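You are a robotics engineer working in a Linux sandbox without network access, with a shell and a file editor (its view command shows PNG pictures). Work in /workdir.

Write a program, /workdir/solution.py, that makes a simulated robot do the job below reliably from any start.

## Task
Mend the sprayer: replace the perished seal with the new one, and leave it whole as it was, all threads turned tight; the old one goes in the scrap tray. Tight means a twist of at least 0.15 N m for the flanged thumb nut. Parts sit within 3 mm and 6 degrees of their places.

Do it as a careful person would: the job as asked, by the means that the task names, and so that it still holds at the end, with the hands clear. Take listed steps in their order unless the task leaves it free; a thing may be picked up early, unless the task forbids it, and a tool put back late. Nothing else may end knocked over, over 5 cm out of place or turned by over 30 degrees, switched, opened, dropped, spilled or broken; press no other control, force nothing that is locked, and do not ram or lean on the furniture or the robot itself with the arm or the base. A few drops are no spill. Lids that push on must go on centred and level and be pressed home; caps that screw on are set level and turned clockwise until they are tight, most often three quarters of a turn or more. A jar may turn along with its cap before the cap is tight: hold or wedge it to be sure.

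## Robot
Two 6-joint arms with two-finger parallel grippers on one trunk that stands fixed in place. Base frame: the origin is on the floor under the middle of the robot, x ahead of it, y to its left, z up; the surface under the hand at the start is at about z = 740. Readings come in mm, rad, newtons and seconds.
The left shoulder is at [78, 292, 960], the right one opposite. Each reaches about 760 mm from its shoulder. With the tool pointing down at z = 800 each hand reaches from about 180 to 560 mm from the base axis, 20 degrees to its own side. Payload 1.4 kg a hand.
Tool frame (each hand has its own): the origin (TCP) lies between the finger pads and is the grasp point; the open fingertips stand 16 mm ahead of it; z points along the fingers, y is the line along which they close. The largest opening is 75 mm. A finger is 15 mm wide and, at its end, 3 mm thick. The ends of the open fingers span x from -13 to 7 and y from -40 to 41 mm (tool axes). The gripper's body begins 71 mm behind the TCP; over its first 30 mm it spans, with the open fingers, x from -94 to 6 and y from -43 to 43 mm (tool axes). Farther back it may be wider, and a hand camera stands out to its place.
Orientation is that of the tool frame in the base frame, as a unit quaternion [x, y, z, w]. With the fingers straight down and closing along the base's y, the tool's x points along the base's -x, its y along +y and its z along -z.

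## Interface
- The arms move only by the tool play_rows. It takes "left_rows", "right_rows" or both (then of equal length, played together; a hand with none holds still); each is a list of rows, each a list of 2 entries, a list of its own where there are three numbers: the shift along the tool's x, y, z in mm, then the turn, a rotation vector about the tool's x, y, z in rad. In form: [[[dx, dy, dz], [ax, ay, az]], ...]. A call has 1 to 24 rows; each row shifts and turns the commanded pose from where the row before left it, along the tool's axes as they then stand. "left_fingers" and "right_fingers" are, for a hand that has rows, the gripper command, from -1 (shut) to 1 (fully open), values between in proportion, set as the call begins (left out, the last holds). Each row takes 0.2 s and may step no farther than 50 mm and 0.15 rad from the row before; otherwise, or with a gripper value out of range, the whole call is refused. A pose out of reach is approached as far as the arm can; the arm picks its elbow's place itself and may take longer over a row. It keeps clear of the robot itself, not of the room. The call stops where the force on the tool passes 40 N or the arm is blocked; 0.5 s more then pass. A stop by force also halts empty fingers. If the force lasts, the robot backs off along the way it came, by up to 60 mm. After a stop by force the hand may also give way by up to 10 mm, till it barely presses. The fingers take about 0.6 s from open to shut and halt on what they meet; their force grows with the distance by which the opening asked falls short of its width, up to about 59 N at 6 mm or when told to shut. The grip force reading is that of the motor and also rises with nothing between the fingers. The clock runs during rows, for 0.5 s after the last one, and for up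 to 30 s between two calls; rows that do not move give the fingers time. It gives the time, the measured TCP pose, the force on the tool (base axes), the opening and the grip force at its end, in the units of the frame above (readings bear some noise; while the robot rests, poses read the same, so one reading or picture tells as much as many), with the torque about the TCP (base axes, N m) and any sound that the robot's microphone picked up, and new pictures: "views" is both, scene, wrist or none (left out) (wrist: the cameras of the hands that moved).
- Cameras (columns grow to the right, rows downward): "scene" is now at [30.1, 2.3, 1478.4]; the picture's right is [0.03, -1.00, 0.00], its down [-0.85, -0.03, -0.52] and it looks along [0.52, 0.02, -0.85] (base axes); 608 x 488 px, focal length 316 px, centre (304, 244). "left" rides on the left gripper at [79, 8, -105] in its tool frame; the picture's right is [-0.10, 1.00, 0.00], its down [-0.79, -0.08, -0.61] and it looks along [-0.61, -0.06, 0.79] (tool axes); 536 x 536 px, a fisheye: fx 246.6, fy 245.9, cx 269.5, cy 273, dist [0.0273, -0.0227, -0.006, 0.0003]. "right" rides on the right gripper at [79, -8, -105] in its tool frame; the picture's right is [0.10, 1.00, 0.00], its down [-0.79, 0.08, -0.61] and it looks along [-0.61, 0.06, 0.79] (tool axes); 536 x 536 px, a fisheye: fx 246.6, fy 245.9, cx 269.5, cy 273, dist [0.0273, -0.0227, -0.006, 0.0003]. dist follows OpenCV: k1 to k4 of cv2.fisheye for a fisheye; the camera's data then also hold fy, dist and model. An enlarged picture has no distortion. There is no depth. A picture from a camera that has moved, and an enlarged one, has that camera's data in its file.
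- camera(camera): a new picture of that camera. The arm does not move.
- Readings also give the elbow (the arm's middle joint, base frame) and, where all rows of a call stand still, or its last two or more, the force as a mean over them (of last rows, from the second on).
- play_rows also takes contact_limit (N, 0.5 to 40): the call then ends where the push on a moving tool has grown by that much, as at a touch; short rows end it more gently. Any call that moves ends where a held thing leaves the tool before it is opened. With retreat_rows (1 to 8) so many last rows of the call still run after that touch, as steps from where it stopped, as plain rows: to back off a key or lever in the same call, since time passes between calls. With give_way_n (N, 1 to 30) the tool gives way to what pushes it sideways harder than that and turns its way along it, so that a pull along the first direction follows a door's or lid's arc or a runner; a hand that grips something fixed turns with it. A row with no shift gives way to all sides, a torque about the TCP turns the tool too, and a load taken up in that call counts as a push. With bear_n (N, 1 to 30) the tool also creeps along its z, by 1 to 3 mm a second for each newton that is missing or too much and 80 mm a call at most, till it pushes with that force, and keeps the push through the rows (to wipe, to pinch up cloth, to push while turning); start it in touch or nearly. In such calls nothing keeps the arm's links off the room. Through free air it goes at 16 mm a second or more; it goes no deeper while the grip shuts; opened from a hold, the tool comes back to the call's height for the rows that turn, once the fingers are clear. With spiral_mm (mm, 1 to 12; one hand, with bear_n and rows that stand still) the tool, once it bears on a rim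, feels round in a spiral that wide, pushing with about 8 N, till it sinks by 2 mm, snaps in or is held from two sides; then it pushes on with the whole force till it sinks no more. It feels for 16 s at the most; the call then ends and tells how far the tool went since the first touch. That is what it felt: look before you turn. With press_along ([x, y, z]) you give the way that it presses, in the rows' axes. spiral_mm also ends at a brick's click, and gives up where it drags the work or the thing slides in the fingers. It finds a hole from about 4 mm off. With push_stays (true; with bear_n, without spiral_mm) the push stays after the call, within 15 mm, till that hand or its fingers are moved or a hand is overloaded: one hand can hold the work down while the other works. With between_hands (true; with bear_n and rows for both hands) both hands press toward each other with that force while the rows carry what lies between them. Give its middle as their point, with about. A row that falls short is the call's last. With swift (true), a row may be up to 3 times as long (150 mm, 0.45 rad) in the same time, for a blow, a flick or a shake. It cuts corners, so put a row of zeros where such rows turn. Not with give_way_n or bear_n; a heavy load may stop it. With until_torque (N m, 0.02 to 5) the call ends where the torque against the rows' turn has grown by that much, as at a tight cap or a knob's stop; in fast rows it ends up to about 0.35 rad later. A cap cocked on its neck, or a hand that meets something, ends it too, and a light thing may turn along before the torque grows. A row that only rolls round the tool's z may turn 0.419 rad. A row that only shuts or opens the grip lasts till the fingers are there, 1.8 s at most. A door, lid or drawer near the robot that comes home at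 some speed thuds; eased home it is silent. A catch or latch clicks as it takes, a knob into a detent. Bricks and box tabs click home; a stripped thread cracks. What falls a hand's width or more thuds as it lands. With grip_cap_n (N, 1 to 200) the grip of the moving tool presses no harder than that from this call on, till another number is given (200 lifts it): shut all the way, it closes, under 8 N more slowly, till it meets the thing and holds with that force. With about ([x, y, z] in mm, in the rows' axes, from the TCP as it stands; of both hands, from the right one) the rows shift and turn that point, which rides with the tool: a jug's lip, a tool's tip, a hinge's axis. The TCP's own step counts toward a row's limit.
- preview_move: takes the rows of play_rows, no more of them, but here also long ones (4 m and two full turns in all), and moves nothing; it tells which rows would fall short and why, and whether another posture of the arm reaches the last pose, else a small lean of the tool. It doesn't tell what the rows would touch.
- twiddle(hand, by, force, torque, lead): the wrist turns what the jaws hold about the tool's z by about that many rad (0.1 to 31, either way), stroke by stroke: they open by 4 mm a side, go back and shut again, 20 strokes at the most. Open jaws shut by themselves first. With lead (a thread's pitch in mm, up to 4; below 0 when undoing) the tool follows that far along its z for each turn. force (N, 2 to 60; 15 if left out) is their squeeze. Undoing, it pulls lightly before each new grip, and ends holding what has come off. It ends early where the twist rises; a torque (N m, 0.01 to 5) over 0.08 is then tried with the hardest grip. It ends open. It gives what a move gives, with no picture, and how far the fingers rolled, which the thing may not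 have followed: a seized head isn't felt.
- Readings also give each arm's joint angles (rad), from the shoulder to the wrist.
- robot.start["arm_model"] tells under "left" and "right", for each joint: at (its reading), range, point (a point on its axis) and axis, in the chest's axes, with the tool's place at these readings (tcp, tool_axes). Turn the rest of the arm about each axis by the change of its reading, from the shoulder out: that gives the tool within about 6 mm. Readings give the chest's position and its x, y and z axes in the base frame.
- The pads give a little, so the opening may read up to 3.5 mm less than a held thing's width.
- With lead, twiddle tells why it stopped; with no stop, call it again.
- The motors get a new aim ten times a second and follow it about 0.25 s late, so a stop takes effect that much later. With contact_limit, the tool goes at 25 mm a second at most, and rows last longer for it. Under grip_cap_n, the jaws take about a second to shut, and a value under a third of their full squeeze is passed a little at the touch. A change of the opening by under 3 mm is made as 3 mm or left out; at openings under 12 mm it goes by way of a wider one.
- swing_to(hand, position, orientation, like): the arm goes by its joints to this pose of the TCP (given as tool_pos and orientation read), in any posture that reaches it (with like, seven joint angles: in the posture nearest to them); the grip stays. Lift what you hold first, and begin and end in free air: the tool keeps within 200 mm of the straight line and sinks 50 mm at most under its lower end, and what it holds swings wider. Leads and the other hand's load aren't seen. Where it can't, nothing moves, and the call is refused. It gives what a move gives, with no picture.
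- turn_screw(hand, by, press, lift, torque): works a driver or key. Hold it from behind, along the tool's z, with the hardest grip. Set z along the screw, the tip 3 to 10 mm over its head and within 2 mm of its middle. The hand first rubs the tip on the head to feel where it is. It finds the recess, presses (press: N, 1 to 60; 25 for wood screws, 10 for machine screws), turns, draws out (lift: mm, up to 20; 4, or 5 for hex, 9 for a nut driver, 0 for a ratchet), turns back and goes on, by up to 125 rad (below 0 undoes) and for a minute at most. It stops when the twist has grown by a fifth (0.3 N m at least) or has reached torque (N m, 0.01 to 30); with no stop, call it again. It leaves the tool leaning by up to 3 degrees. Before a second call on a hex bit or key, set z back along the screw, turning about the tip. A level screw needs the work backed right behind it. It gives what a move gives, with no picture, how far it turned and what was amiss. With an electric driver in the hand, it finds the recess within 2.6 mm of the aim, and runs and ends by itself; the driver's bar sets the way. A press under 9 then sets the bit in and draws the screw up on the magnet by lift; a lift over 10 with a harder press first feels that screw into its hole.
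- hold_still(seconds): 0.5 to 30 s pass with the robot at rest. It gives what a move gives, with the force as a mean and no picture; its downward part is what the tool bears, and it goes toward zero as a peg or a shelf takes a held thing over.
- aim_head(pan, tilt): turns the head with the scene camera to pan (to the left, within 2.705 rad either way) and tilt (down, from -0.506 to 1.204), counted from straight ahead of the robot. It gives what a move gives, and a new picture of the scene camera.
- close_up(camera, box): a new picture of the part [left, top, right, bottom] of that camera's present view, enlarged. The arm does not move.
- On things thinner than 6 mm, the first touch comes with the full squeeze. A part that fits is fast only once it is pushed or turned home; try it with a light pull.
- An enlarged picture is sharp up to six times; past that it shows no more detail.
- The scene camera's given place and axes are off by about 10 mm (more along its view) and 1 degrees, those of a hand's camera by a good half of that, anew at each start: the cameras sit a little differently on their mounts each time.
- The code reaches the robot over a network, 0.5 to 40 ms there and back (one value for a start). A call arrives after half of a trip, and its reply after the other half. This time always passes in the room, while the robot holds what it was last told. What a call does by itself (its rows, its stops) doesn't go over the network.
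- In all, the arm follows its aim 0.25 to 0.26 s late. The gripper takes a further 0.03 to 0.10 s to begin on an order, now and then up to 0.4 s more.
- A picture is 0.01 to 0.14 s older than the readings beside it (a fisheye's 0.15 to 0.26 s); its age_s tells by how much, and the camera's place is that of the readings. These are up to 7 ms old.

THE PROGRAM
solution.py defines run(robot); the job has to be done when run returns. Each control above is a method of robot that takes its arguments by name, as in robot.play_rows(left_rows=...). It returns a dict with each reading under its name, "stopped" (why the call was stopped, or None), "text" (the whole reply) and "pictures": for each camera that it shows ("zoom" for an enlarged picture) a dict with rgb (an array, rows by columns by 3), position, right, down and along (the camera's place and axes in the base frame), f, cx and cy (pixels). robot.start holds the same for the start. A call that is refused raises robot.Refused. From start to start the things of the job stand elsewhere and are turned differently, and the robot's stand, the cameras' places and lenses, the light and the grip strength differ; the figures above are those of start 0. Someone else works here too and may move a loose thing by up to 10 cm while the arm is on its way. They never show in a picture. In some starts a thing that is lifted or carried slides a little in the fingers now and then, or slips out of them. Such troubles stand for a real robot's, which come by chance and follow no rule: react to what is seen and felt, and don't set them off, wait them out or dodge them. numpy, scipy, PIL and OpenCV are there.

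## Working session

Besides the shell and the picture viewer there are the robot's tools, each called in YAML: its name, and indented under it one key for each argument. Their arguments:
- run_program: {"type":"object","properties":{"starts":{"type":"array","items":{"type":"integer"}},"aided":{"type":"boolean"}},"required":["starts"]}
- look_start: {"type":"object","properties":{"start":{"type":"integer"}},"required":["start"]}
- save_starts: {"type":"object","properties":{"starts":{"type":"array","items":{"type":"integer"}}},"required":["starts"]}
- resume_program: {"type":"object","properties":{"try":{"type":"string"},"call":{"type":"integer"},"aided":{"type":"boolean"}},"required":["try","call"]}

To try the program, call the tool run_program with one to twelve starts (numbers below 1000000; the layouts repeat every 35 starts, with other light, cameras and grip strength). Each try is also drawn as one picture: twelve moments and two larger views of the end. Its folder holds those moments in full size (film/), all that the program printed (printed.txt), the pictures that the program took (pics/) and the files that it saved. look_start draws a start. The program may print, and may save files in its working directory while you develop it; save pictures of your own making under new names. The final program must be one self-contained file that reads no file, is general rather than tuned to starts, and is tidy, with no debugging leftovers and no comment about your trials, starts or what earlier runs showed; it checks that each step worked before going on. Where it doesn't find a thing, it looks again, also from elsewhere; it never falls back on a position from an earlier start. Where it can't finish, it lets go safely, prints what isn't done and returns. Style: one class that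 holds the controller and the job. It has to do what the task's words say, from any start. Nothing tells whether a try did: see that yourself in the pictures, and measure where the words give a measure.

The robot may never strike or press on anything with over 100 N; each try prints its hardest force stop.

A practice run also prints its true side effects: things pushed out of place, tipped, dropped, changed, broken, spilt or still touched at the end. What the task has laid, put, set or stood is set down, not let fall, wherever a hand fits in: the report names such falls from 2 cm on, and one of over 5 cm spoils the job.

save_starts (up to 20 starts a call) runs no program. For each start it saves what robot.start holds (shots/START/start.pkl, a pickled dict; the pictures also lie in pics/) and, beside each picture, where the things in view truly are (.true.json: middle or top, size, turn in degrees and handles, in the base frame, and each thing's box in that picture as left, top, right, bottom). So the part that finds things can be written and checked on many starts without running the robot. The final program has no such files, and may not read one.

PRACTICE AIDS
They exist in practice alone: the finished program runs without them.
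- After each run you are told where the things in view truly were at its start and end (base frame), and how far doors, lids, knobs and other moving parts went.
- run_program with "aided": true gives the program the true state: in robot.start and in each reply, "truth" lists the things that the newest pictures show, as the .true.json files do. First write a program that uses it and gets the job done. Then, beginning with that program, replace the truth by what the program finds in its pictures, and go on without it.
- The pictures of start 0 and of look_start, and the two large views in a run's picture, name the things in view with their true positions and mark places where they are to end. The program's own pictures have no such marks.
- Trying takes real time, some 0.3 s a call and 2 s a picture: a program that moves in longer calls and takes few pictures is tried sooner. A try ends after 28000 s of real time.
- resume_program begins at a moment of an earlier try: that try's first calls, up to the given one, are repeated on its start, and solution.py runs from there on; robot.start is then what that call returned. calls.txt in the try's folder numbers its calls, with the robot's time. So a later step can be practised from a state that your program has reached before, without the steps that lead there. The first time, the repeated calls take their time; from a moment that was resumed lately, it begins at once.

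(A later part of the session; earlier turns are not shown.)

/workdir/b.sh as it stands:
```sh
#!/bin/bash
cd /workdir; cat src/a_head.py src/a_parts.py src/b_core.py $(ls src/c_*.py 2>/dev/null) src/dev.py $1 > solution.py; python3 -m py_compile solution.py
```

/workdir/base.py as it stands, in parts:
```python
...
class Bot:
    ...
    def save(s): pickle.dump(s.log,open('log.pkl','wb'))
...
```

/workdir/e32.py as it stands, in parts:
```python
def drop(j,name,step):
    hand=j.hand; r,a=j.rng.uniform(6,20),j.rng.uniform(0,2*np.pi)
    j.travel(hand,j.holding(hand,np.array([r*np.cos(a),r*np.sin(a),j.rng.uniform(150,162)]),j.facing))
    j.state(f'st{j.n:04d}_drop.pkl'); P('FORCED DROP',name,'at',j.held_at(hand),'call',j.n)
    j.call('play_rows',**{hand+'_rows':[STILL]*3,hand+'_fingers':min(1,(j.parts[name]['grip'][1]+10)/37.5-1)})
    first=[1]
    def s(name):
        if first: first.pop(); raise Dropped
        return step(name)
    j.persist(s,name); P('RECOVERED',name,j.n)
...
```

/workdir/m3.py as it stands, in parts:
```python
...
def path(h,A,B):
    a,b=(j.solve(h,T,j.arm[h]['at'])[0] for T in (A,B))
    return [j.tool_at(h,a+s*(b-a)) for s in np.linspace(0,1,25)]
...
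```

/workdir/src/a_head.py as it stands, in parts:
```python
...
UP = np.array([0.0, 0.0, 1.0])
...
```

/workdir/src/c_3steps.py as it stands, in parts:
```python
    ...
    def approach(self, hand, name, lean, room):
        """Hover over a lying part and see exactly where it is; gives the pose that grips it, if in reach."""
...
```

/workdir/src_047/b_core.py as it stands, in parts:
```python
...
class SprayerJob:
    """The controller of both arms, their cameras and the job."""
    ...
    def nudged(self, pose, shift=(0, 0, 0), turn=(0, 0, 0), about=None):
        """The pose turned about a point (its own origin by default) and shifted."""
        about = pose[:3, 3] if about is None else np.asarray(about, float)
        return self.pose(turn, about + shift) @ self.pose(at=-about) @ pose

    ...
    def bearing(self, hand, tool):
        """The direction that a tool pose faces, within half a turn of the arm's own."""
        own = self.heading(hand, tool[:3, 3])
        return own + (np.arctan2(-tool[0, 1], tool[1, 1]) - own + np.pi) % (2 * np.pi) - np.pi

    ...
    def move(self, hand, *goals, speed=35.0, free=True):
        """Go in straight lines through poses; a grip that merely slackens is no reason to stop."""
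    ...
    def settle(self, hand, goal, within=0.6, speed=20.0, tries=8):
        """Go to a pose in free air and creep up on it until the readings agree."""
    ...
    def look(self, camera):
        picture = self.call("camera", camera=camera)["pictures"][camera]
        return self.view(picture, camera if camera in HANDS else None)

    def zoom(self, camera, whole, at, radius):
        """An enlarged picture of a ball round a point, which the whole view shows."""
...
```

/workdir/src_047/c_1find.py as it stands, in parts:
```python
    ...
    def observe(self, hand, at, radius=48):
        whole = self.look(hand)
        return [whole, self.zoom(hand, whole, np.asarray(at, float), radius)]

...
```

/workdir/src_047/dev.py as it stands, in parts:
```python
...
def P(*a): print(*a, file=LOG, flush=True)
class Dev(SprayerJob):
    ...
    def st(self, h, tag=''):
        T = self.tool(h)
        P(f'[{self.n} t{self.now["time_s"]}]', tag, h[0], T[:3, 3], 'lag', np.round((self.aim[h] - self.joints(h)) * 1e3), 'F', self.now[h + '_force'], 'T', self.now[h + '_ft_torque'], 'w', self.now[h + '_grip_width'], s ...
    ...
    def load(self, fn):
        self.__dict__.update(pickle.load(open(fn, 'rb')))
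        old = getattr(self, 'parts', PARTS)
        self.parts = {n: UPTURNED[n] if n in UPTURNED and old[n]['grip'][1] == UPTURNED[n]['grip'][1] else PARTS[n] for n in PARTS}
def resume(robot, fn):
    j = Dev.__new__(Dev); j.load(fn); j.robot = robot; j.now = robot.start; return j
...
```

run_program:
  starts: [0,1,2,5,9,12,17,19,32,4]
  aided: true

```text
start 0: the program ran to its end; ended at 633 s after 408 calls; force stops 0; side effects: none; picture: runs/053_start0/film.png
truly, at the start (base frame, mm): new seal middle [433.0, 291.0, 753.0], turned -33.0 degrees; gauze strainer middle [465.0, 111.0, 838.0], turned -90.0 degrees; spray face middle [465.0, 111.0, 854.0], turned -90.0 degrees; bumper ring middle [465.0, 111.0, 859.0], turned -90.0 degrees; flanged thumb nut middle [465.0, 111.0, 874.0], turned -90.0 degrees; perished seal middle [465.0, 111.0, 827.0], turned -90.0 degrees; scrap tray top [465.0, -210.0, 744.0], turned 67.0 degrees; spray valve stand middle [465.0, 90.0, 809.0], turned -90.0 degrees; yellow spares board middle [420.0, 322.0, 744.0], turned -91.0 degrees; scrap tray middle [465.0, -210.0, 755.0], turned -113.0 degrees
truly, at the end (base frame, mm): new seal middle [433.0, 291.0, 753.0], turned -33.0 degrees; gauze strainer middle [465.0, 111.0, 838.0], turned -90.0 degrees; spray face middle [464.0, 111.0, 854.0], turned -90.0 degrees; bumper ring middle [465.0, 111.0, 859.0], turned 172.0 degrees; flanged thumb nut middle [390.0, 167.0, 750.0], turned -141.0 degrees; perished seal middle [465.0, 111.0, 827.0], turned -90.0 degrees; scrap tray top [465.0, -210.0, 744.0], turned 67.0 degrees; spray valve stand middle [465.0, 90.0, 809.0], turned -90.0 degrees; yellow spares board middle [420.0, 322.0, 744.0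], turned -91.0 degrees; green water glass middle [502.0, -584.0, 784.0], turned 90.0 degrees; scrap tray middle [465.0, -210.0, 755.0], turned -113.0 degrees; leaflet middle [771.0, 33.0, 873.0], turned -84.0 degrees; red coffee beaker middle [502.0, -664.0, 782.0], turned 90.0 degrees; red coffee beaker middle [600.0, -584.0, 782.0], turned 90.0 degrees
EXC inished(f"the {name} could not be picked up")
<run_path>.Unfinished: the nut could not be picked up

start 1: the program ran to its end; ended at 550 s after 297 calls; force stops 0; side effects: none; picture: runs/053_start1/film.png
truly, at the start (base frame, mm): new seal middle [321.0, 298.0, 753.0], turned 176.0 degrees; gauze strainer middle [365.0, 61.0, 838.0], turned -90.0 degrees; spray face middle [365.0, 61.0, 854.0], turned -90.0 degrees; bumper ring middle [365.0, 61.0, 859.0], turned -90.0 degrees; flanged thumb nut middle [365.0, 61.0, 874.0], turned -90.0 degrees; perished seal middle [365.0, 61.0, 827.0], turned -90.0 degrees; scrap tray top [375.0, -224.0, 744.0], turned 125.0 degrees; spray valve stand middle [365.0, 40.0, 809.0], turned -90.0 degrees; yellow spares board middle [324.0, 324.0, 744.0], turned -64.0 degrees; scrap tray middle [375.0, -224.0, 755.0], turned -55.0 degrees; leaflet middle [662.0, 31.0, 873.0], turned -107.0 degrees
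truly, at the end (base frame, mm): new seal middle [321.0, 298.0, 753.0], turned 176.0 degrees; gauze strainer middle [365.0, 61.0, 838.0], turned -90.0 degrees; spray face middle [365.0, 62.0, 854.0], turned -91.0 degrees; bumper ring middle [371.0, 51.0, 864.0], turned 1.0 degrees; flanged thumb nut middle [266.0, -27.0, 750.0], turned -69.0 degrees; perished seal middle [365.0, 61.0, 827.0], turned -90.0 degrees; scrap tray top [375.0, -224.0, 744.0], turned 125.0 degrees; yellow spares board middle [324.0, 324.0, 744.0], turned -64.0 degrees; wash jet middle [452.0, 550.0, 763.0], turned 90.0 degrees; drive jet middle [452.0, 610.0, 763.0], turned 90.0 degrees; wash jet middle [514.0, 550.0, 763.0], turned 90.0 degrees; scrap tray middle [375.0, -224.0, 755.0], turned -55.0 degrees; green water glass middle [402.0, -634.0, 784.0], turned 90.0 degrees; drive jet middle [514.0, 610.0, 763.0], turned 90.0 degrees; blue jet board middle [545.0, 580.0, 749.0], turned -90.0 degrees; wash jet middle [576.0, 550.0, 763.0], turned 90.0 degrees
EXC rch
    raise Unfinished(f"the {name} was not found")
<run_path>.Unfinished: the ring was not found

start 2: the program ran to its end; ended at 432 s after 256 calls; force stops 0; side effects: none; picture: runs/053_start2/film.png
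truly, at the start (base frame, mm): new seal middle [515.0, 259.0, 753.0], turned 145.0 degrees; gauze strainer middle [515.0, 61.0, 838.0], turned -90.0 degrees; spray face middle [515.0, 61.0, 854.0], turned -90.0 degrees; bumper ring middle [515.0, 61.0, 859.0], turned -90.0 degrees; flanged thumb nut middle [515.0, 61.0, 874.0], turned -90.0 degrees; perished seal middle [515.0, 61.0, 827.0], turned -90.0 degrees; scrap tray top [533.0, -234.0, 744.0], turned 115.0 degrees; spray valve stand middle [515.0, 40.0, 809.0], turned -90.0 degrees; scrap tray middle [533.0, -234.0, 755.0], turned -65.0 degrees; yellow spares board middle [530.0, 290.0, 744.0], turned -91.0 degrees
truly, at the end (base frame, mm): new seal middle [515.0, 259.0, 753.0], turned 145.0 degrees; gauze strainer middle [515.0, 61.0, 838.0], turned -90.0 degrees; spray face middle [515.0, 61.0, 854.0], turned -90.0 degrees; bumper ring middle [612.0, 33.0, 745.0], turned 160.0 degrees; flanged thumb nut middle [415.0, -30.0, 750.0], turned -130.0 degrees; perished seal middle [515.0, 61.0, 827.0], turned -90.0 degrees; scrap tray top [533.0, -234.0, 744.0], turned 115.0 degrees; yellow spares board middle [530.0, 290.0, 744.0], turned -91.0 degrees; scrap tray middle [533.0, -234.0, 755.0], turned -65.0 degrees; green water glass middle [552.0, -634.0, 784.0], turned 90.0 degrees; wash jet middle [602.0, 550.0, 763.0], turned 90.0 degrees; drive jet middle [602.0, 610.0, 763.0], turned 90.0 degrees
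EXC raise Unfinished(f"the {name} lies out of reach")
<run_path>.Unfinished: the ring lies out of reach

start 5: the program ran to its end; ended at 423 s after 267 calls; force stops 0; side effects: none; picture: runs/053_start5/film.png
truly, at the start (base frame, mm): new seal middle [440.0, 220.0, 753.0], turned 159.0 degrees; bumper ring middle [465.0, -39.0, 859.0], turned -90.0 degrees; flanged thumb nut middle [465.0, -39.0, 874.0], turned -90.0 degrees; scrap tray top [412.0, -303.0, 744.0], turned 62.0 degrees; spray valve stand middle [465.0, -60.0, 809.0], turned -90.0 degrees; scrap tray middle [412.0, -303.0, 755.0], turned -118.0 degrees; yellow spares board middle [395.0, 222.0, 744.0], turned -108.0 degrees
truly, at the end (base frame, mm): new seal middle [440.0, 220.0, 753.0], turned 159.0 degrees; gauze strainer middle [465.0, -39.0, 838.0], turned -90.0 degrees; spray face middle [465.0, -39.0, 854.0], turned -90.0 degrees; bumper ring middle [541.0, -73.0, 754.0], turned -173.0 degrees; flanged thumb nut middle [355.0, 37.0, 750.0], turned -142.0 degrees; perished seal middle [465.0, -39.0, 827.0], turned -90.0 degrees; scrap tray top [412.0, -303.0, 744.0], turned 62.0 degrees; yellow spares board middle [395.0, 222.0, 744.0], turned -108.0 degrees; scrap tray middle [412.0, -303.0, 755.0], turned -118.0 degrees; wash jet middle [552.0, 450.0, 763.0], turned 90.0 degrees; drive jet middle [552.0, 510.0, 763.0], turned 90.0 degrees; wash jet middle [614.0, 450.0, 763.0], turned 90.0 degrees; drive jet middle [614.0, 510.0, 763.0], turned 90.0 degrees; green water glass middle [502.0, -734.0, 784.0], turned 90.0 degrees; blue jet board middle [645.0, 480.0, 749.0], turned -90.0 degrees
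EXC rch
    raise Unfinished(f"the {name} was not found")
<run_path>.Unfinished: the ring was not found

start 9: the program ran to its end; ended at 1028 s after 586 calls; force stops 0; side effects: none; picture: runs/053_start9/film.png
truly, at the start (base frame, mm): new seal middle [367.0, 326.0, 753.0], turned -49.0 degrees; gauze strainer middle [415.0, 111.0, 838.0], turned -90.0 degrees; spray face middle [415.0, 111.0, 854.0], turned -90.0 degrees; bumper ring middle [415.0, 111.0, 859.0], turned -90.0 degrees; flanged thumb nut middle [415.0, 111.0, 874.0], turned -90.0 degrees; perished seal middle [415.0, 111.0, 827.0], turned -90.0 degrees; scrap tray top [392.0, -126.0, 744.0], turned 71.0 degrees; scrap tray middle [392.0, -126.0, 755.0], turned -109.0 degrees; green water glass middle [452.0, -584.0, 784.0], turned 90.0 degrees; yellow spares board middle [394.0, 366.0, 744.0], turned -72.0 degrees; spray valve stand middle [415.0, 90.0, 809.0], turned -90.0 degrees; red coffee beaker middle [550.0, -584.0, 782.0], turned 90.0 degrees; red coffee beaker middle [452.0, -664.0, 782.0], turned 90.0 degrees; amber water glass middle [648.0, -584.0, 781.0], turned 90.0 degrees; white drip tray middle [550.0, -664.0, 746.0], turned -90.0 degrees
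truly, at the end (base frame, mm): new seal middle [367.0, 326.0, 753.0], turned -49.0 degrees; gauze strainer middle [415.0, 111.0, 838.0], turned -90.0 degrees; spray face middle [415.0, 111.0, 854.0], turned -94.0 degrees; bumper ring middle [416.0, 111.0, 859.0], turned -59.0 degrees; flanged thumb nut middle [415.0, 111.0, 874.0], turned -2.0 degrees; perished seal middle [415.0, 111.0, 827.0], turned -90.0 degrees; scrap tray top [392.0, -126.0, 744.0], turned 71.0 degrees; yellow spares board middle [394.0, 366.0, 744.0], turned -72.0 degrees; green water glass middle [452.0, -584.0, 784.0], turned 90.0 degrees; wash jet middle [502.0, 600.0, 763.0], turned 90.0 degrees; red coffee beaker middle [452.0, -664.0, 782.0], turned 90.0 degrees; red coffee beaker middle [550.0, -584.0, 782.0], turned 90.0 degrees; scrap tray middle [392.0, -126.0, 755.0], turned -109.0 degrees; drive jet middle [502.0, 660.0, 763.0], turned 90.0 degrees; spray valve stand middle [415.0, 90.0, 809.0], turned -90.0 degrees; wash jet middle [564.0, 600.0, 763.0], turned 90.0 degrees
ALL OK

start 12: the program ran to its end; ended at 588 s after 340 calls; force stops 0; side effects: none; picture: runs/053_start12/film.png
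truly, at the start (base frame, mm): new seal middle [402.0, 313.0, 753.0], turned 33.0 degrees; gauze strainer middle [415.0, 61.0, 838.0], turned -90.0 degrees; spray face middle [415.0, 61.0, 854.0], turned -90.0 degrees; bumper ring middle [415.0, 61.0, 859.0], turned -90.0 degrees; flanged thumb nut middle [415.0, 61.0, 874.0], turned -90.0 degrees; perished seal middle [415.0, 61.0, 827.0], turned -90.0 degrees; scrap tray top [399.0, -181.0, 744.0], turned 75.0 degrees; yellow spares board middle [381.0, 286.0, 744.0], turned -83.0 degrees; scrap tray middle [399.0, -181.0, 755.0], turned -105.0 degrees; spray valve stand middle [415.0, 40.0, 809.0], turned -90.0 degrees
truly, at the end (base frame, mm): new seal middle [402.0, 313.0, 753.0], turned 33.0 degrees; gauze strainer middle [415.0, 61.0, 838.0], turned -90.0 degrees; spray face middle [276.0, -106.0, 750.0], turned -157.0 degrees; bumper ring middle [275.0, -94.0, 759.0], turned -136.0 degrees; flanged thumb nut middle [323.0, -55.0, 750.0], turned -61.0 degrees; perished seal middle [415.0, 61.0, 827.0], turned -90.0 degrees; scrap tray top [399.0, -181.0, 744.0], turned 75.0 degrees; wash jet middle [502.0, 550.0, 763.0], turned 90.0 degrees; drive jet middle [502.0, 610.0, 763.0], turned 90.0 degrees; wash jet middle [564.0, 550.0, 763.0], turned 90.0 degrees; yellow spares board middle [381.0, 286.0, 744.0], turned -83.0 degrees; drive jet middle [564.0, 610.0, 763.0], turned 90.0 degrees; wash jet middle [626.0, 550.0, 763.0], turned 90.0 degrees; blue jet board middle [595.0, 580.0, 749.0], turned -90.0 degrees; wash jet middle [626.0, 610.0, 763.0], turned 90.0 degrees; flush cap middle [688.0, 550.0, 757.0], turned 90.0 degrees
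EXC rch
    raise Unfinished(f"the {name} was not found")
<run_path>.Unfinished: the ring was not found

start 17: the program ran to its end; ended at 639 s after 373 calls; force stops 0; side effects: sh nut on the floor; picture: runs/053_start17/film.png
truly, at the start (base frame, mm): new seal middle [383.0, 392.0, 753.0], turned -19.0 degrees; gauze strainer middle [415.0, 161.0, 838.0], turned -90.0 degrees; spray face middle [415.0, 161.0, 854.0], turned -90.0 degrees; bumper ring middle [415.0, 161.0, 859.0], turned -90.0 degrees; flanged thumb nut middle [415.0, 161.0, 874.0], turned -90.0 degrees; perished seal middle [415.0, 161.0, 827.0], turned -90.0 degrees; scrap tray top [427.0, -124.0, 744.0], turned 121.0 degrees; scrap tray middle [427.0, -124.0, 755.0], turned -59.0 degrees; green water glass middle [452.0, -534.0, 784.0], turned 90.0 degrees; red coffee beaker middle [550.0, -534.0, 782.0], turned 90.0 degrees; spray valve stand middle [415.0, 140.0, 809.0], turned -90.0 degrees; yellow spares board middle [410.0, 408.0, 744.0], turned -125.0 degrees; red coffee beaker middle [452.0, -614.0, 782.0], turned 90.0 degrees; amber water glass middle [648.0, -534.0, 781.0], turned 90.0 degrees; white drip tray middle [550.0, -614.0, 746.0], turned -90.0 degrees
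truly, at the end (base frame, mm): new seal middle [383.0, 392.0, 753.0], turned -19.0 degrees; gauze strainer middle [415.0, 161.0, 838.0], turned -90.0 degrees; spray face middle [415.0, 161.0, 854.0], turned -89.0 degrees; bumper ring middle [414.0, 161.0, 859.0], turned -90.0 degrees; flanged thumb nut middle [109.0, 1369.0, 17.0], turned -163.0 degrees; perished seal middle [415.0, 161.0, 827.0], turned -90.0 degrees; scrap tray top [427.0, -124.0, 744.0], turned 121.0 degrees; scrap tray middle [427.0, -124.0, 755.0], turned -59.0 degrees; green water glass middle [452.0, -534.0, 784.0], turned 90.0 degrees; red coffee beaker middle [452.0, -614.0, 782.0], turned 90.0 degrees; red coffee beaker middle [550.0, -534.0, 782.0], turned 90.0 degrees; white drip tray middle [550.0, -614.0, 746.0], turned -90.0 degrees; amber water glass middle [648.0, -534.0, 781.0], turned 90.0 degrees
EXC arch
    raise Unfinished(f"the {name} was not found")
<run_path>.Unfinished: the nut was not found

start 19: the program ran to its end; ended at 613 s after 322 calls; force stops 0; side effects: none; picture: runs/053_start19/film.png
truly, at the start (base frame, mm): new seal middle [412.0, 255.0, 753.0], turned 176.0 degrees; gauze strainer middle [415.0, 11.0, 838.0], turned -90.0 degrees; spray face middle [415.0, 11.0, 854.0], turned -90.0 degrees; bumper ring middle [415.0, 11.0, 859.0], turned -90.0 degrees; flanged thumb nut middle [415.0, 11.0, 874.0], turned -90.0 degrees; perished seal middle [415.0, 11.0, 827.0], turned -90.0 degrees; scrap tray top [409.0, -286.0, 744.0], turned 129.0 degrees; spray valve stand middle [415.0, -10.0, 809.0], turned -90.0 degrees; scrap tray middle [409.0, -286.0, 755.0], turned -51.0 degrees; yellow spares board middle [348.0, 241.0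, 744.0], turned -102.0 degrees; leaflet middle [655.0, -68.0, 873.0], turned -94.0 degrees
truly, at the end (base frame, mm): new seal middle [412.0, 255.0, 753.0], turned 176.0 degrees; gauze strainer middle [415.0, 11.0, 838.0], turned -90.0 degrees; spray face middle [415.0, 11.0, 854.0], turned -90.0 degrees; bumper ring middle [424.0, 3.0, 864.0], turned 66.0 degrees; flanged thumb nut middle [303.0, 1.0, 750.0], turned 46.0 degrees; perished seal middle [415.0, 11.0, 827.0], turned -90.0 degrees; scrap tray top [409.0, -286.0, 744.0], turned 129.0 degrees; yellow spares board middle [348.0, 241.0, 744.0], turned -102.0 degrees; scrap tray middle [409.0, -286.0, 755.0], turned -51.0 degrees; wash jet middle [502.0, 500.0, 763.0], turned 90.0 degrees; drive jet middle [502.0, 560.0, 763.0], turned 90.0 degrees; wash jet middle [564.0, 500.0, 763.0], turned 90.0 degrees; green water glass middle [452.0, -684.0, 784.0], turned 90.0 degrees; drive jet middle [564.0, 560.0, 763.0], turned 90.0 degrees; blue jet board middle [595.0, 530.0, 749.0], turned -90.0 degrees; wash jet middle [626.0, 500.0, 763.0], turned 90.0 degrees
EXC rch
    raise Unfinished(f"the {name} was not found")
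<run_path>.Unfinished: the ring was not found

start 32: the program ran to its end; ended at 468 s after 284 calls; force stops 0; side effects: none; picture: runs/053_start32/film.png
truly, at the start (base frame, mm): new seal middle [512.0, 438.0, 753.0], turned 160.0 degrees; gauze strainer middle [465.0, 161.0, 838.0], turned -90.0 degrees; spray face middle [465.0, 161.0, 854.0], turned -90.0 degrees; bumper ring middle [465.0, 161.0, 859.0], turned -90.0 degrees; flanged thumb nut middle [465.0, 161.0, 874.0], turned -90.0 degrees; perished seal middle [465.0, 161.0, 827.0], turned -90.0 degrees; scrap tray top [436.0, -153.0, 744.0], turned 92.0 degrees; scrap tray middle [436.0, -153.0, 755.0], turned -88.0 degrees; green water glass middle [502.0, -534.0, 784.0], turned 90.0 degrees; red coffee beaker middle [600.0, -534.0, 782.0], turned 90.0 degrees; spray valve stand middle [465.0, 140.0, 809.0], turned -90.0 degrees; red coffee beaker middle [502.0, -614.0, 782.0], turned 90.0 degrees; yellow spares board middle [485.0, 422.0, 744.0], turned -96.0 degrees; amber water glass middle [698.0, -534.0, 781.0], turned 90.0 degrees; white drip tray middle [600.0, -614.0, 746.0], turned -90.0 degrees
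truly, at the end (base frame, mm): new seal middle [512.0, 438.0, 753.0], turned 160.0 degrees; gauze strainer middle [465.0, 161.0, 838.0], turned -90.0 degrees; spray face middle [465.0, 162.0, 854.0], turned -90.0 degrees; bumper ring middle [441.0, 101.0, 795.0], turned 50.0 degrees; flanged thumb nut middle [351.0, 191.0, 750.0], turned 127.0 degrees; perished seal middle [465.0, 161.0, 827.0], turned -90.0 degrees; scrap tray top [436.0, -153.0, 744.0], turned 92.0 degrees; yellow spares board middle [485.0, 422.0, 744.0], turned -96.0 degrees; green water glass middle [502.0, -534.0, 784.0], turned 90.0 degrees; wash jet middle [552.0, 650.0, 763.0], turned 90.0 degrees; red coffee beaker middle [502.0, -614.0, 782.0], turned 90.0 degrees; drive jet middle [552.0, 710.0, 763.0], turned 90.0 degrees; scrap tray middle [436.0, -153.0, 755.0], turned -88.0 degrees; red coffee beaker middle [600.0, -534.0, 782.0], turned 90.0 degrees; wash jet middle [614.0, 650.0, 763.0], turned 90.0 degrees; drive jet middle [614.0, 710.0, 763.0], turned 90.0 degrees
EXC rch
    raise Unfinished(f"the {name} was not found")
<run_path>.Unfinished: the ring was not found

start 4: the program ran to its end; ended at 596 s after 375 calls; force stops 0; side effects: none; picture: runs/053_start4/film.png
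truly, at the start (base frame, mm): new seal middle [404.0, 295.0, 753.0], turned 142.0 degrees; gauze strainer middle [365.0, 11.0, 838.0], turned -90.0 degrees; spray face middle [365.0, 11.0, 854.0], turned -90.0 degrees; bumper ring middle [365.0, 11.0, 859.0], turned -90.0 degrees; flanged thumb nut middle [365.0, 11.0, 874.0], turned -90.0 degrees; perished seal middle [365.0, 11.0, 827.0], turned -90.0 degrees; scrap tray top [320.0, -251.0, 744.0], turned 113.0 degrees; scrap tray middle [320.0, -251.0, 755.0], turned -67.0 degrees; spray valve stand middle [365.0, -10.0, 809.0], turned -90.0 degrees; yellow spares board middle [369.0, 273.0, 744.0], turned -93.0 degrees; leaflet middle [613.0, -74.0, 873.0], turned -78.0 degrees
truly, at the end (base frame, mm): new seal middle [404.0, 295.0, 753.0], turned 142.0 degrees; gauze strainer middle [365.0, 11.0, 838.0], turned -90.0 degrees; spray face middle [365.0, 11.0, 854.0], turned -90.0 degrees; bumper ring middle [364.0, 10.0, 859.0], turned -43.0 degrees; flanged thumb nut middle [406.0, -89.0, 750.0], turned -172.0 degrees; perished seal middle [365.0, 11.0, 827.0], turned -90.0 degrees; scrap tray top [320.0, -251.0, 744.0], turned 113.0 degrees; spray valve stand middle [365.0, -10.0, 809.0], turned -90.0 degrees; scrap tray middle [320.0, -251.0, 755.0], turned -67.0 degrees; leaflet middle [613.0, -74.0, 873.0], turned -78.0 degrees; green water glass middle [402.0, -684.0, 784.0], turned 90.0 degrees; yellow spares board middle [369.0, 273.0, 744.0], turned -93.0 degrees; red coffee beaker middle [500.0, -684.0, 782.0], turned 90.0 degrees; red coffee beaker middle [402.0, -764.0, 782.0], turned 90.0 degrees
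EXC inished(f"the {name} could not be picked up")
<run_path>.Unfinished: the nut could not be picked up
```

```bash
cd /workdir; for d in runs/053_*; do echo == $d; grep -A1 "LOCATE\|FORCED\|RECOVERED\|^END\|Unfinished:" $d/dbg.txt | grep "FORCED\|^    true\|RECOVERED\|Unfinished:" | sed 's/FORCED DROP//; s/ yaw.*//; s/  */ /g' | tr '\n' '|' | sed 's/RECOVERED [a-z]* \([0-9]*\)|/OK \1\n/g'; echo; done
```

```text
== runs/053_start0
 ring at [-13.66 5.37 154.08] call 190| true [-13.0, 3.0, 119.0] tilt 26|OK 220
 ring at [ -7.19 14.74 158.4 ] call 233| true [-54.0, 45.0, 15.0] tilt 180|OK 330
 nut at [ -7.97 15.69 147.41] call 346| true [-75.0, 56.0, 0.0] tilt 180|OK 354
<run_path>.Unfinished: the nut could not be picked up|
== runs/053_start1
 ring at [ -4.08 15.18 149.17] call 181| true [-19.0, 83.0, 15.0] tilt 180|OK 190
 ring at [ 9.07 -11.06 158.97] call 210| true [6.0, -10.0, 119.0] tilt 144| j.persist(s,name); P('RECOVERED',name,j.n)|<run_path>.Unfinished: the ring was not found|
== runs/053_start12
 ring at [ -7.84 7.12 160.18] call 187| true [-12.0, 4.0, 117.0] tilt 33| true [-140.0, -155.0, 14.0] tilt 31|OK 249
<run_path>.Unfinished: the ring was not found|
== runs/053_start17
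 ring at [ -0.08 -5.89 160.43] call 177| true [-1.0, -4.0, 120.0] tilt 15|OK 210
 ring at [ -3.81 -6.33 154.25] call 225| true [-3.0, -5.0, 120.0] tilt 16|OK 259
 nut at [-19.06 7.44 153.11] call 274| true [-451.0, 1190.0, -726.0] tilt 91| j.persist(s,name); P('RECOVERED',name,j.n)|<run_path>.Unfinished: the nut was not found|
== runs/053_start19
 ring at [-11.56 15.23 157.38] call 199| true [-90.0, 73.0, 0.0] tilt 0|OK 207
 ring at [ 10.06 -7.15 154.47] call 221| true [9.0, -8.0, 119.0] tilt 36| j.persist(s,name); P('RECOVERED',name,j.n)|<run_path>.Unfinished: the ring was not found|
== runs/053_start2
 ring at [-10.48 -8.78 157.03] call 200| true [-139.0, -32.0, 0.0] tilt 180|OK 224
 ring at [ 11.64 -13.13 153.59] call 241| true [97.0, -28.0, 0.0] tilt 180| j.persist(s,name); P('RECOVERED',name,j.n)|<run_path>.Unfinished: the ring lies out of reach|
== runs/053_start32
 ring at [ -8.05 -17.9 152.69] call 192| true [-24.0, -60.0, 50.0] tilt 164| j.persist(s,name); P('RECOVERED',name,j.n)|<run_path>.Unfinished: the ring was not found|
== runs/053_start4
 ring at [-19.35 0.76 160.72] call 176| true [1.0, 63.0, 15.0] tilt 0|OK 184
 ring at [-12.76 -0.79 153.73] call 230| true [-12.0, 1.0, 117.0] tilt 34|OK 300
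 nut at [ 2.24 -16.73 155.39] call 315| true [41.0, -100.0, 0.0] tilt 180|OK 323
<run_path>.Unfinished: the nut could not be picked up|
== runs/053_start5
 ring at [ 11.5 -3.97 153.58] call 165| true [76.0, -34.0, 9.0] tilt 162| j.persist(s,name); P('RECOVERED',name,j.n)|<run_path>.Unfinished: the ring was not found|
== runs/053_start9
 ring at [ -6.29 8.15 161.86] call 192| true [-6.0, 10.0, 118.0] tilt 33|OK 227
 ring at [-14.17 5.43 156.62] call 241| true [-12.0, 5.0, 118.0] tilt 28|OK 315
 nut at [ 4.82 5.11 156.13] call 331| true [9.0, 9.0, 134.0] tilt 33|OK 364
 nut at [ -4.16 -6.86 160.58] call 377| true [-82.0, -62.0, 0.0] tilt 180|OK 583
```

```bash
cd /workdir && for s in 0 4; do echo == $s; grep -A16 "RECOVERED nut" runs/053_start$s/dbg.txt | cut -c1-190 | sed 's/lag \[[^]]*\]//'; done; echo == 12; grep -A22 "FORCED" runs/053_start12/dbg.txt | cut -c1-190| sed 's/lag \[[^]]*\]//' | tail -13; for s in 1 19; do echo == $s; grep -A5 "FORCED" runs/053_start$s/dbg.txt | tail -3 | cut -c1-150; done; echo == 5;  grep -A14 "FORCED" runs/053_start5/dbg.txt | cut -c1-150
```

```text
== 0
RECOVERED nut 354
choose left 0.18 [-2.04  1.16] -0.44 stem [458.85 102.21 740.  ]
   [360] fit nut q0.52 None guess [-74.7   56.74   4.  ] true [-75.0, 56.0, 0.0] tilt 180 yaw -141.0
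   [360] fit nut UP q0.92 (array([-76.12,  59.41,  -2.05]), array([ 0.44, -0.47])) guess [-74.7   56.74   4.  ] true [-75.0, 56.0, 0.0] tilt 180 yaw -141.0
   [367] fit nut q0.53 None guess [-76.12  59.41  -2.05] true [-75.0, 56.0, 0.0] tilt 180 yaw -141.0
   [367] fit nut UP q0.95 (array([-75.02,  59.33,  -2.34]), array([ 0.22, -0.54])) guess [-76.12  59.41  -2.05] true [-75.0, 56.0, 0.0] tilt 180 yaw -141.0
   [379] fit nut q0.52 None guess [-75.02  59.33  -2.34] true [-75.0, 56.0, 0.0] tilt 180 yaw -141.0
   [379] fit nut UP q0.90 (array([-75.91,  58.44,  -1.06]), array([ 0.33, -0.48])) guess [-75.02  59.33  -2.34] true [-75.0, 56.0, 0.0] tilt 180 yaw -141.0
   [390] fit nut q0.53 None guess [-75.91  58.44  -1.06] true [-75.0, 56.0, 0.0] tilt 180 yaw -141.0
   [390] fit nut UP q0.94 (array([-76.11,  57.84,  -0.78]), array([ 0.47, -0.57])) guess [-75.91  58.44  -1.06] true [-75.0, 56.0, 0.0] tilt 180 yaw -141.0
   [401] fit nut q0.52 None guess [-76.11  57.84  -0.78] true [-75.0, 56.0, 0.0] tilt 180 yaw -141.0
   [401] fit nut UP q0.92 (array([-75.72,  57.76,  -1.14]), array([ 0.29, -0.75])) guess [-76.11  57.84  -0.78] true [-75.0, 56.0, 0.0] tilt 180 yaw -141.0
Traceback (most recent call last):
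  File "solution.py", line 1655, in run
    j.choose_hand(j.lying[name][:3,3]); j.fetch(name,j.hand,j.lean); drop(j,name,step)
                                        ~~~~~~~^^^^^^^^^^^^^^^^^^^^
  File "solution.py", line 1612, in g
== 4
RECOVERED nut 323
choose left 0.27 [-2.13  0.87] -0.73 stem [350.    32.59 740.  ]
   [330] fit nut q0.28 None guess [ 40.11 -96.17   4.  ] true [41.0, -100.0, 0.0] tilt 180 yaw -172.0
   [330] fit nut UP q0.66 (array([  40.35, -102.59,    1.32]), array([1.23, 0.34])) guess [ 40.11 -96.17   4.  ] true [41.0, -100.0, 0.0] tilt 180 yaw -172.0
   [343] fit nut q0.26 None guess [  40.35 -102.59    1.32] true [41.0, -100.0, 0.0] tilt 180 yaw -172.0
   [343] fit nut UP q0.66 (array([  40.72, -102.45,    0.76]), array([0.87, 0.34])) guess [  40.35 -102.59    1.32] true [41.0, -100.0, 0.0] tilt 180 yaw -172.0
   [355] fit nut q0.27 None guess [  40.72 -102.45    0.76] true [41.0, -100.0, 0.0] tilt 180 yaw -172.0
   [355] fit nut UP q0.68 (array([  40.06, -103.34,    1.55]), array([0.83, 0.3 ])) guess [  40.72 -102.45    0.76] true [41.0, -100.0, 0.0] tilt 180 yaw -172.0
   [367] fit nut q0.29 None guess [  40.06 -103.34    1.55] true [41.0, -100.0, 0.0] tilt 180 yaw -172.0
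   [367] fit nut UP q0.69 (array([  39.26, -102.5 ,    1.57]), array([1.31, 0.04])) guess [  40.06 -103.34    1.55] true [41.0, -100.0, 0.0] tilt 180 yaw -172.0
Traceback (most recent call last):
  File "solution.py", line 1655, in run
    j.choose_hand(j.lying[name][:3,3]); j.fetch(name,j.hand,j.lean); drop(j,name,step)
                                        ~~~~~~~^^^^^^^^^^^^^^^^^^^^
  File "solution.py", line 1612, in g
    t=time.process_time(); n=self.n; r=f(self,*a,**k)
                                       ~^^^^^^^^^^^^^
== 12
   [197] fit ring q0.61 (array([ -7.44,   0.39, 117.2 ]), array([-19.46,  11.5 ])) guess [  0.   0. 114.] true [-12.0, 4.0, 117.0] tilt 33 yaw -68.0
   [197] stand l False n25 q0.62 [ 0.  0.  0.  0. -0. -0.] trim [-0.19  0.17  0.5 ]
[194-197 t359.4] sight_on_stem ring -> [-7.4, 0.4, 117.2]
[205 t392.4] fingers 0 25 l [-11.01   2.61 120.45]  F [-0.6, 0.5, 0.1] T [-0.01, -0.01, 0.02] w 56.4 21.4
   [208] fit ring q0.35 None guess [ -1.7    1.59 152.99] true [-13.0, 5.0, 168.0] tilt 32 yaw -69.0
[205-208 t394.1] lift_off ring 103.48 . -> True
[219-223 t406.8] lower left . . -> 6.0
[216-225 t409.4] set_down left [-140.0, -170.0, 0.0] -1.71 -> True
   [227] fit ring q0.42 None guess [-140.89 -168.43    0.  ] true [-140.0, -155.0, 14.0] tilt 31 yaw -136.0
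   [227] fit ring q0.50 None guess [-140.89 -168.43    5.  ] true [-140.0, -155.0, 14.0] tilt 31 yaw -136.0
[227 t409.4] LOCATE ring l [-142.39 -157.1    48.57]  F [0.4, -0.8, -1.5] T [0.0, -0.01, -0.01] w 75.2 0.1
    true [-140.0, -155.0, 14.0] tilt 31 yaw -136.0
[229-229 t409.4] spot . ring [-140.89, -168.43, 4.0] . -> None
== 1
   [217] fit ring q0.33 None guess [  0.   0. 114.] true [6.0, -10.0, 119.0] tilt 144 yaw 1.0
   [217] fit ring q0.45 None guess [  9.   0. 119.] true [6.0, -10.0, 119.0] tilt 144 yaw 1.0
   [217] stand l True n25 q0.78 [-1.06 -0.72 -1.62  0.03  0.07 -0.02] trim [ 0.04 -0.6   0.39]
== 19
   [228] fit ring q0.33 None guess [  0.   0. 114.] true [9.0, -8.0, 119.0] tilt 36 yaw 66.0
   [228] fit ring q0.44 None guess [  9.   0. 119.] true [9.0, -8.0, 119.0] tilt 36 yaw 66.0
   [228] stand l True n25 q0.78 [ 1.   -0.55 -0.99  0.    0.01  0.  ] trim [ 0.99  0.75 -0.59]
== 5
FORCED DROP ring at [ 11.5   -3.97 153.58] call 165
[167 t291.2] LOCATE ring r [ 10.52  -4.96 171.61] lag [14. 11.  0. -2. -3.  7.] F [-1.0, -0.6, -0.2] T [0.01, 0.0, -0.02] w 74.6 0.1
    true [76.0, -34.0, 9.0] tilt 162 yaw -173.0
   [172] fit ring q0.36 None guess [  0.   0. 114.] true [76.0, -34.0, 9.0] tilt 162 yaw -173.0
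   [172] fit ring q0.38 None guess [  9.   0. 119.] true [76.0, -34.0, 9.0] tilt 162 yaw -173.0
   [172] stand r True n1 q0.83 [ 2.04 -1.55 -2.   -0.05  0.02 -0.06] trim [ 0.64 -1.04 -0.91]
[168-172 t293.6] sight_on_stem ring -> None
[173-173 t293.6] spot . ring [11.45, -3.74, 4.0] . -> None
[178-178 t307.6] spot . ring [60.0, -80.0, 4.0] . . -> None
[179-179 t307.6] spot . ring [60.0, 400.0, 4.0] . . -> None
[182-182 t312.6] spot . ring [60.0, -80.0, 4.0] . . -> None
[185-185 t315.7] spot . ring [60.0, 80.0, 4.0] . . -> None
[188-188 t318.9] spot . ring [-100.0, -80.0, 4.0] . . -> None
[191-191 t322.0] spot . ring [-100.0, 80.0, 4.0] . . -> None
[194-194 t325.3] spot . ring [-211.28, -80.0, 4.0] . . -> None
```

```bash
cd /workdir && ls runs/053_start0/*.pkl runs/053_start4/*.pkl | tail -30 | xargs -n1 basename | tr '\n' ' '; cat > e33.py <<'E'
def _mv(self,hand,*goals,**k):
    r=SprayerJob.move(self,hand,*goals,**k)
    if any(f.name=='settle' for f in traceback.extract_stack()): self.st(hand,f'settle goal {goals[-1][:3,3]} head {self.bearing(hand,goals[-1]):.2f} {r}')
    return r
Dev.move=_mv
def run(robot):
    j=resume(robot,'/workdir/runs/053_start0/st0354_remove.pkl')
    try:
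        tool=j.approach('left','nut',j.lean,-1)
        j.settle('left', j.nudged(tool, 22 * UP), 1.5, tries=2)
        P(j.settle('left', tool, 1.0, speed=10, tries=4))
        j.observe('left',tool[:3,3],70); j.look('scene')
    except Exception:
        P(traceback.format_exc())
E
./b.sh e33.py
```

```text
st0015_remove.pkl st0035_unscrew.pkl st0145_remove.pkl st0190_drop.pkl st0197_remove.pkl st0233_drop.pkl st0241_mount_part.pkl st0346_drop.pkl st0354_remove.pkl state.pkl st0018_remove.pkl st0038_unscrew.pkl st0134_remove.pkl st0176_drop.pkl st0184_remove.pkl st0230_drop.pkl st0237_mount_part.pkl st0263_mount_part.pkl st0315_drop.pkl st0323_remove.pkl state.pkl 
```

resume_program:
  try: "053_start0"
  call: 354
  aided: true

```text
start 0: the program ran to its end; ended at 602 s after 21 calls; force stops 0; side effects: sh stand is still touched; picture: runs/054_start0/film.png
truly, at the start (base frame, mm): new seal middle [433.0, 291.0, 753.0], turned -33.0 degrees; gauze strainer middle [465.0, 111.0, 838.0], turned -90.0 degrees; spray face middle [465.0, 111.0, 854.0], turned -90.0 degrees; bumper ring middle [465.0, 111.0, 859.0], turned -90.0 degrees; flanged thumb nut middle [465.0, 111.0, 874.0], turned -90.0 degrees; perished seal middle [465.0, 111.0, 827.0], turned -90.0 degrees; scrap tray top [465.0, -210.0, 744.0], turned 67.0 degrees; spray valve stand middle [465.0, 90.0, 809.0], turned -90.0 degrees; yellow spares board middle [420.0, 322.0, 744.0], turned -91.0 degrees; scrap tray middle [465.0, -210.0, 755.0], turned -113.0 degrees
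truly, at the end (base frame, mm): new seal middle [433.0, 291.0, 753.0], turned -33.0 degrees; gauze strainer middle [465.0, 111.0, 838.0], turned -90.0 degrees; spray face middle [464.0, 111.0, 854.0], turned -90.0 degrees; bumper ring middle [465.0, 111.0, 859.0], turned 172.0 degrees; flanged thumb nut middle [390.0, 167.0, 750.0], turned -141.0 degrees; perished seal middle [465.0, 111.0, 827.0], turned -90.0 degrees; scrap tray top [465.0, -210.0, 744.0], turned 67.0 degrees; spray valve stand middle [465.0, 90.0, 809.0], turned -90.0 degrees; yellow spares board middle [420.0, 322.0, 744.0], turned -91.0 degrees; green water glass middle [502.0, -584.0, 784.0], turned 90.0 degrees; scrap tray middle [465.0, -210.0, 755.0], turned -113.0 degrees; red coffee beaker middle [502.0, -664.0, 782.0], turned 90.0 degrees; leaflet middle [771.0, 33.0, 873.0], turned -84.0 degrees; red coffee beaker middle [600.0, -584.0, 782.0], turned 90.0 degrees
```

```bash
cd /workdir && cut -c1-220 runs/054_start0/dbg.txt | tail; python3 - <<'E'
import glob,os
from PIL import Image,ImageDraw
def z(d,n):
    fs=sorted(glob.glob(f'/workdir/runs/{d}/k/{n:04d}_obs.pkl'))
    import pickle,numpy as np
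    return Image.fromarray(np.clip(pickle.load(open(fs[0],'rb'))['views'][1]['image'],0,255).astype('uint8'))
ims=[Image.open(sorted(glob.glob('/workdir/runs/054_start0/pics/*zoom.png'))[-1]).convert('RGB'),z('053_start4',330),z('053_start1',217),z('053_start19',228),z('053_start12',197),z('053_start12',208)]
import pickle,numpy as np
ims.append(Image.fromarray(np.clip(pickle.load(open('/workdir/runs/053_start5/k/0172_obs.pkl','rb'))['views'][0]['image'],0,255).astype('uint8')).crop((170,130,370,330)))
f=sorted(glob.glob('/workdir/runs/053_start32/k/*_obs.pkl')); f=[x for x in f if int(os.path.basename(x)[:4])>192][0]
ims.append(Image.fromarray(np.clip(pickle.load(open(f,'rb'))['views'][0]['image'],0,255).astype('uint8')).crop((140,100,370,330)))
S=360;C=4
im=Image.new('RGB',(S*C,S*2))
for i,t in enumerate(ims): im.paste(t.resize((S,S),Image.LANCZOS),(i%C*S,i//C*S))
im.save('/tmp/a.png')
E
```

```text
   [360] fit nut q0.53 None guess [-74.7   56.74   4.  ] true [-75.0, 56.0, 0.0] tilt 180 yaw -141.0
   [360] fit nut UP q0.95 (array([-75.16,  59.29,  -1.26]), array([ 0.3 , -0.48])) guess [-74.7   56.74   4.  ] true [-75.0, 56.0, 0.0] tilt 180 yaw -141.0
   [367] fit nut q0.53 None guess [-75.16  59.29  -1.26] true [-75.0, 56.0, 0.0] tilt 180 yaw -141.0
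   [367] fit nut UP q0.95 (array([-75.55,  59.47,  -1.31]), array([ 0.36, -0.47])) guess [-75.16  59.29  -1.26] true [-75.0, 56.0, 0.0] tilt 180 yaw -141.0
[368 t597.7] settle goal [-76.53  58.54  49.45] head 0.67 True l [-76.71  57.87  49.82] lag [-6. 14. -1. -2.  3. -6.] F [-0.3, 0.0, -0.3] T [0.01, 0.03, -0.01] w 63.5 0.1
[369 t599.4] settle goal [-76.53  58.54  27.45] head 0.67 True l [-76.96  57.82  31.28] lag [ -6.  24.   1. -13.   4.  -5.] F [-0.8, 0.4, 3.6] T [-0.02, -0.07, -0.04] w 63.5 0.0
[370 t600.4] settle goal [-76.53  58.54  27.45] head 0.67 True l [-76.95  57.79  31.09] lag [ -7.  27.  -3. -18.   5.  -4.] F [-2.2, 1.1, 5.0] T [-0.13, -0.11, 0.0] w 63.5 0.0
[371 t601.3] settle goal [-76.53  58.54  27.45] head 0.67 True l [-77.01  57.74  31.08] lag [ -7.  31.  -0. -23.   6.  -5.] F [-3.3, 0.4, 5.5] T [-0.14, -0.13, -0.02] w 63.5 0.0
[372 t602.2] settle goal [-76.53  58.54  27.45] head 0.67 True l [-77.03  57.73  30.92] lag [ -8.  35.  -0. -27.   7.  -6.] F [-2.8, 1.8, 6.2] T [-0.19, -0.09, 0.0] w 63.5 0.0
False
```

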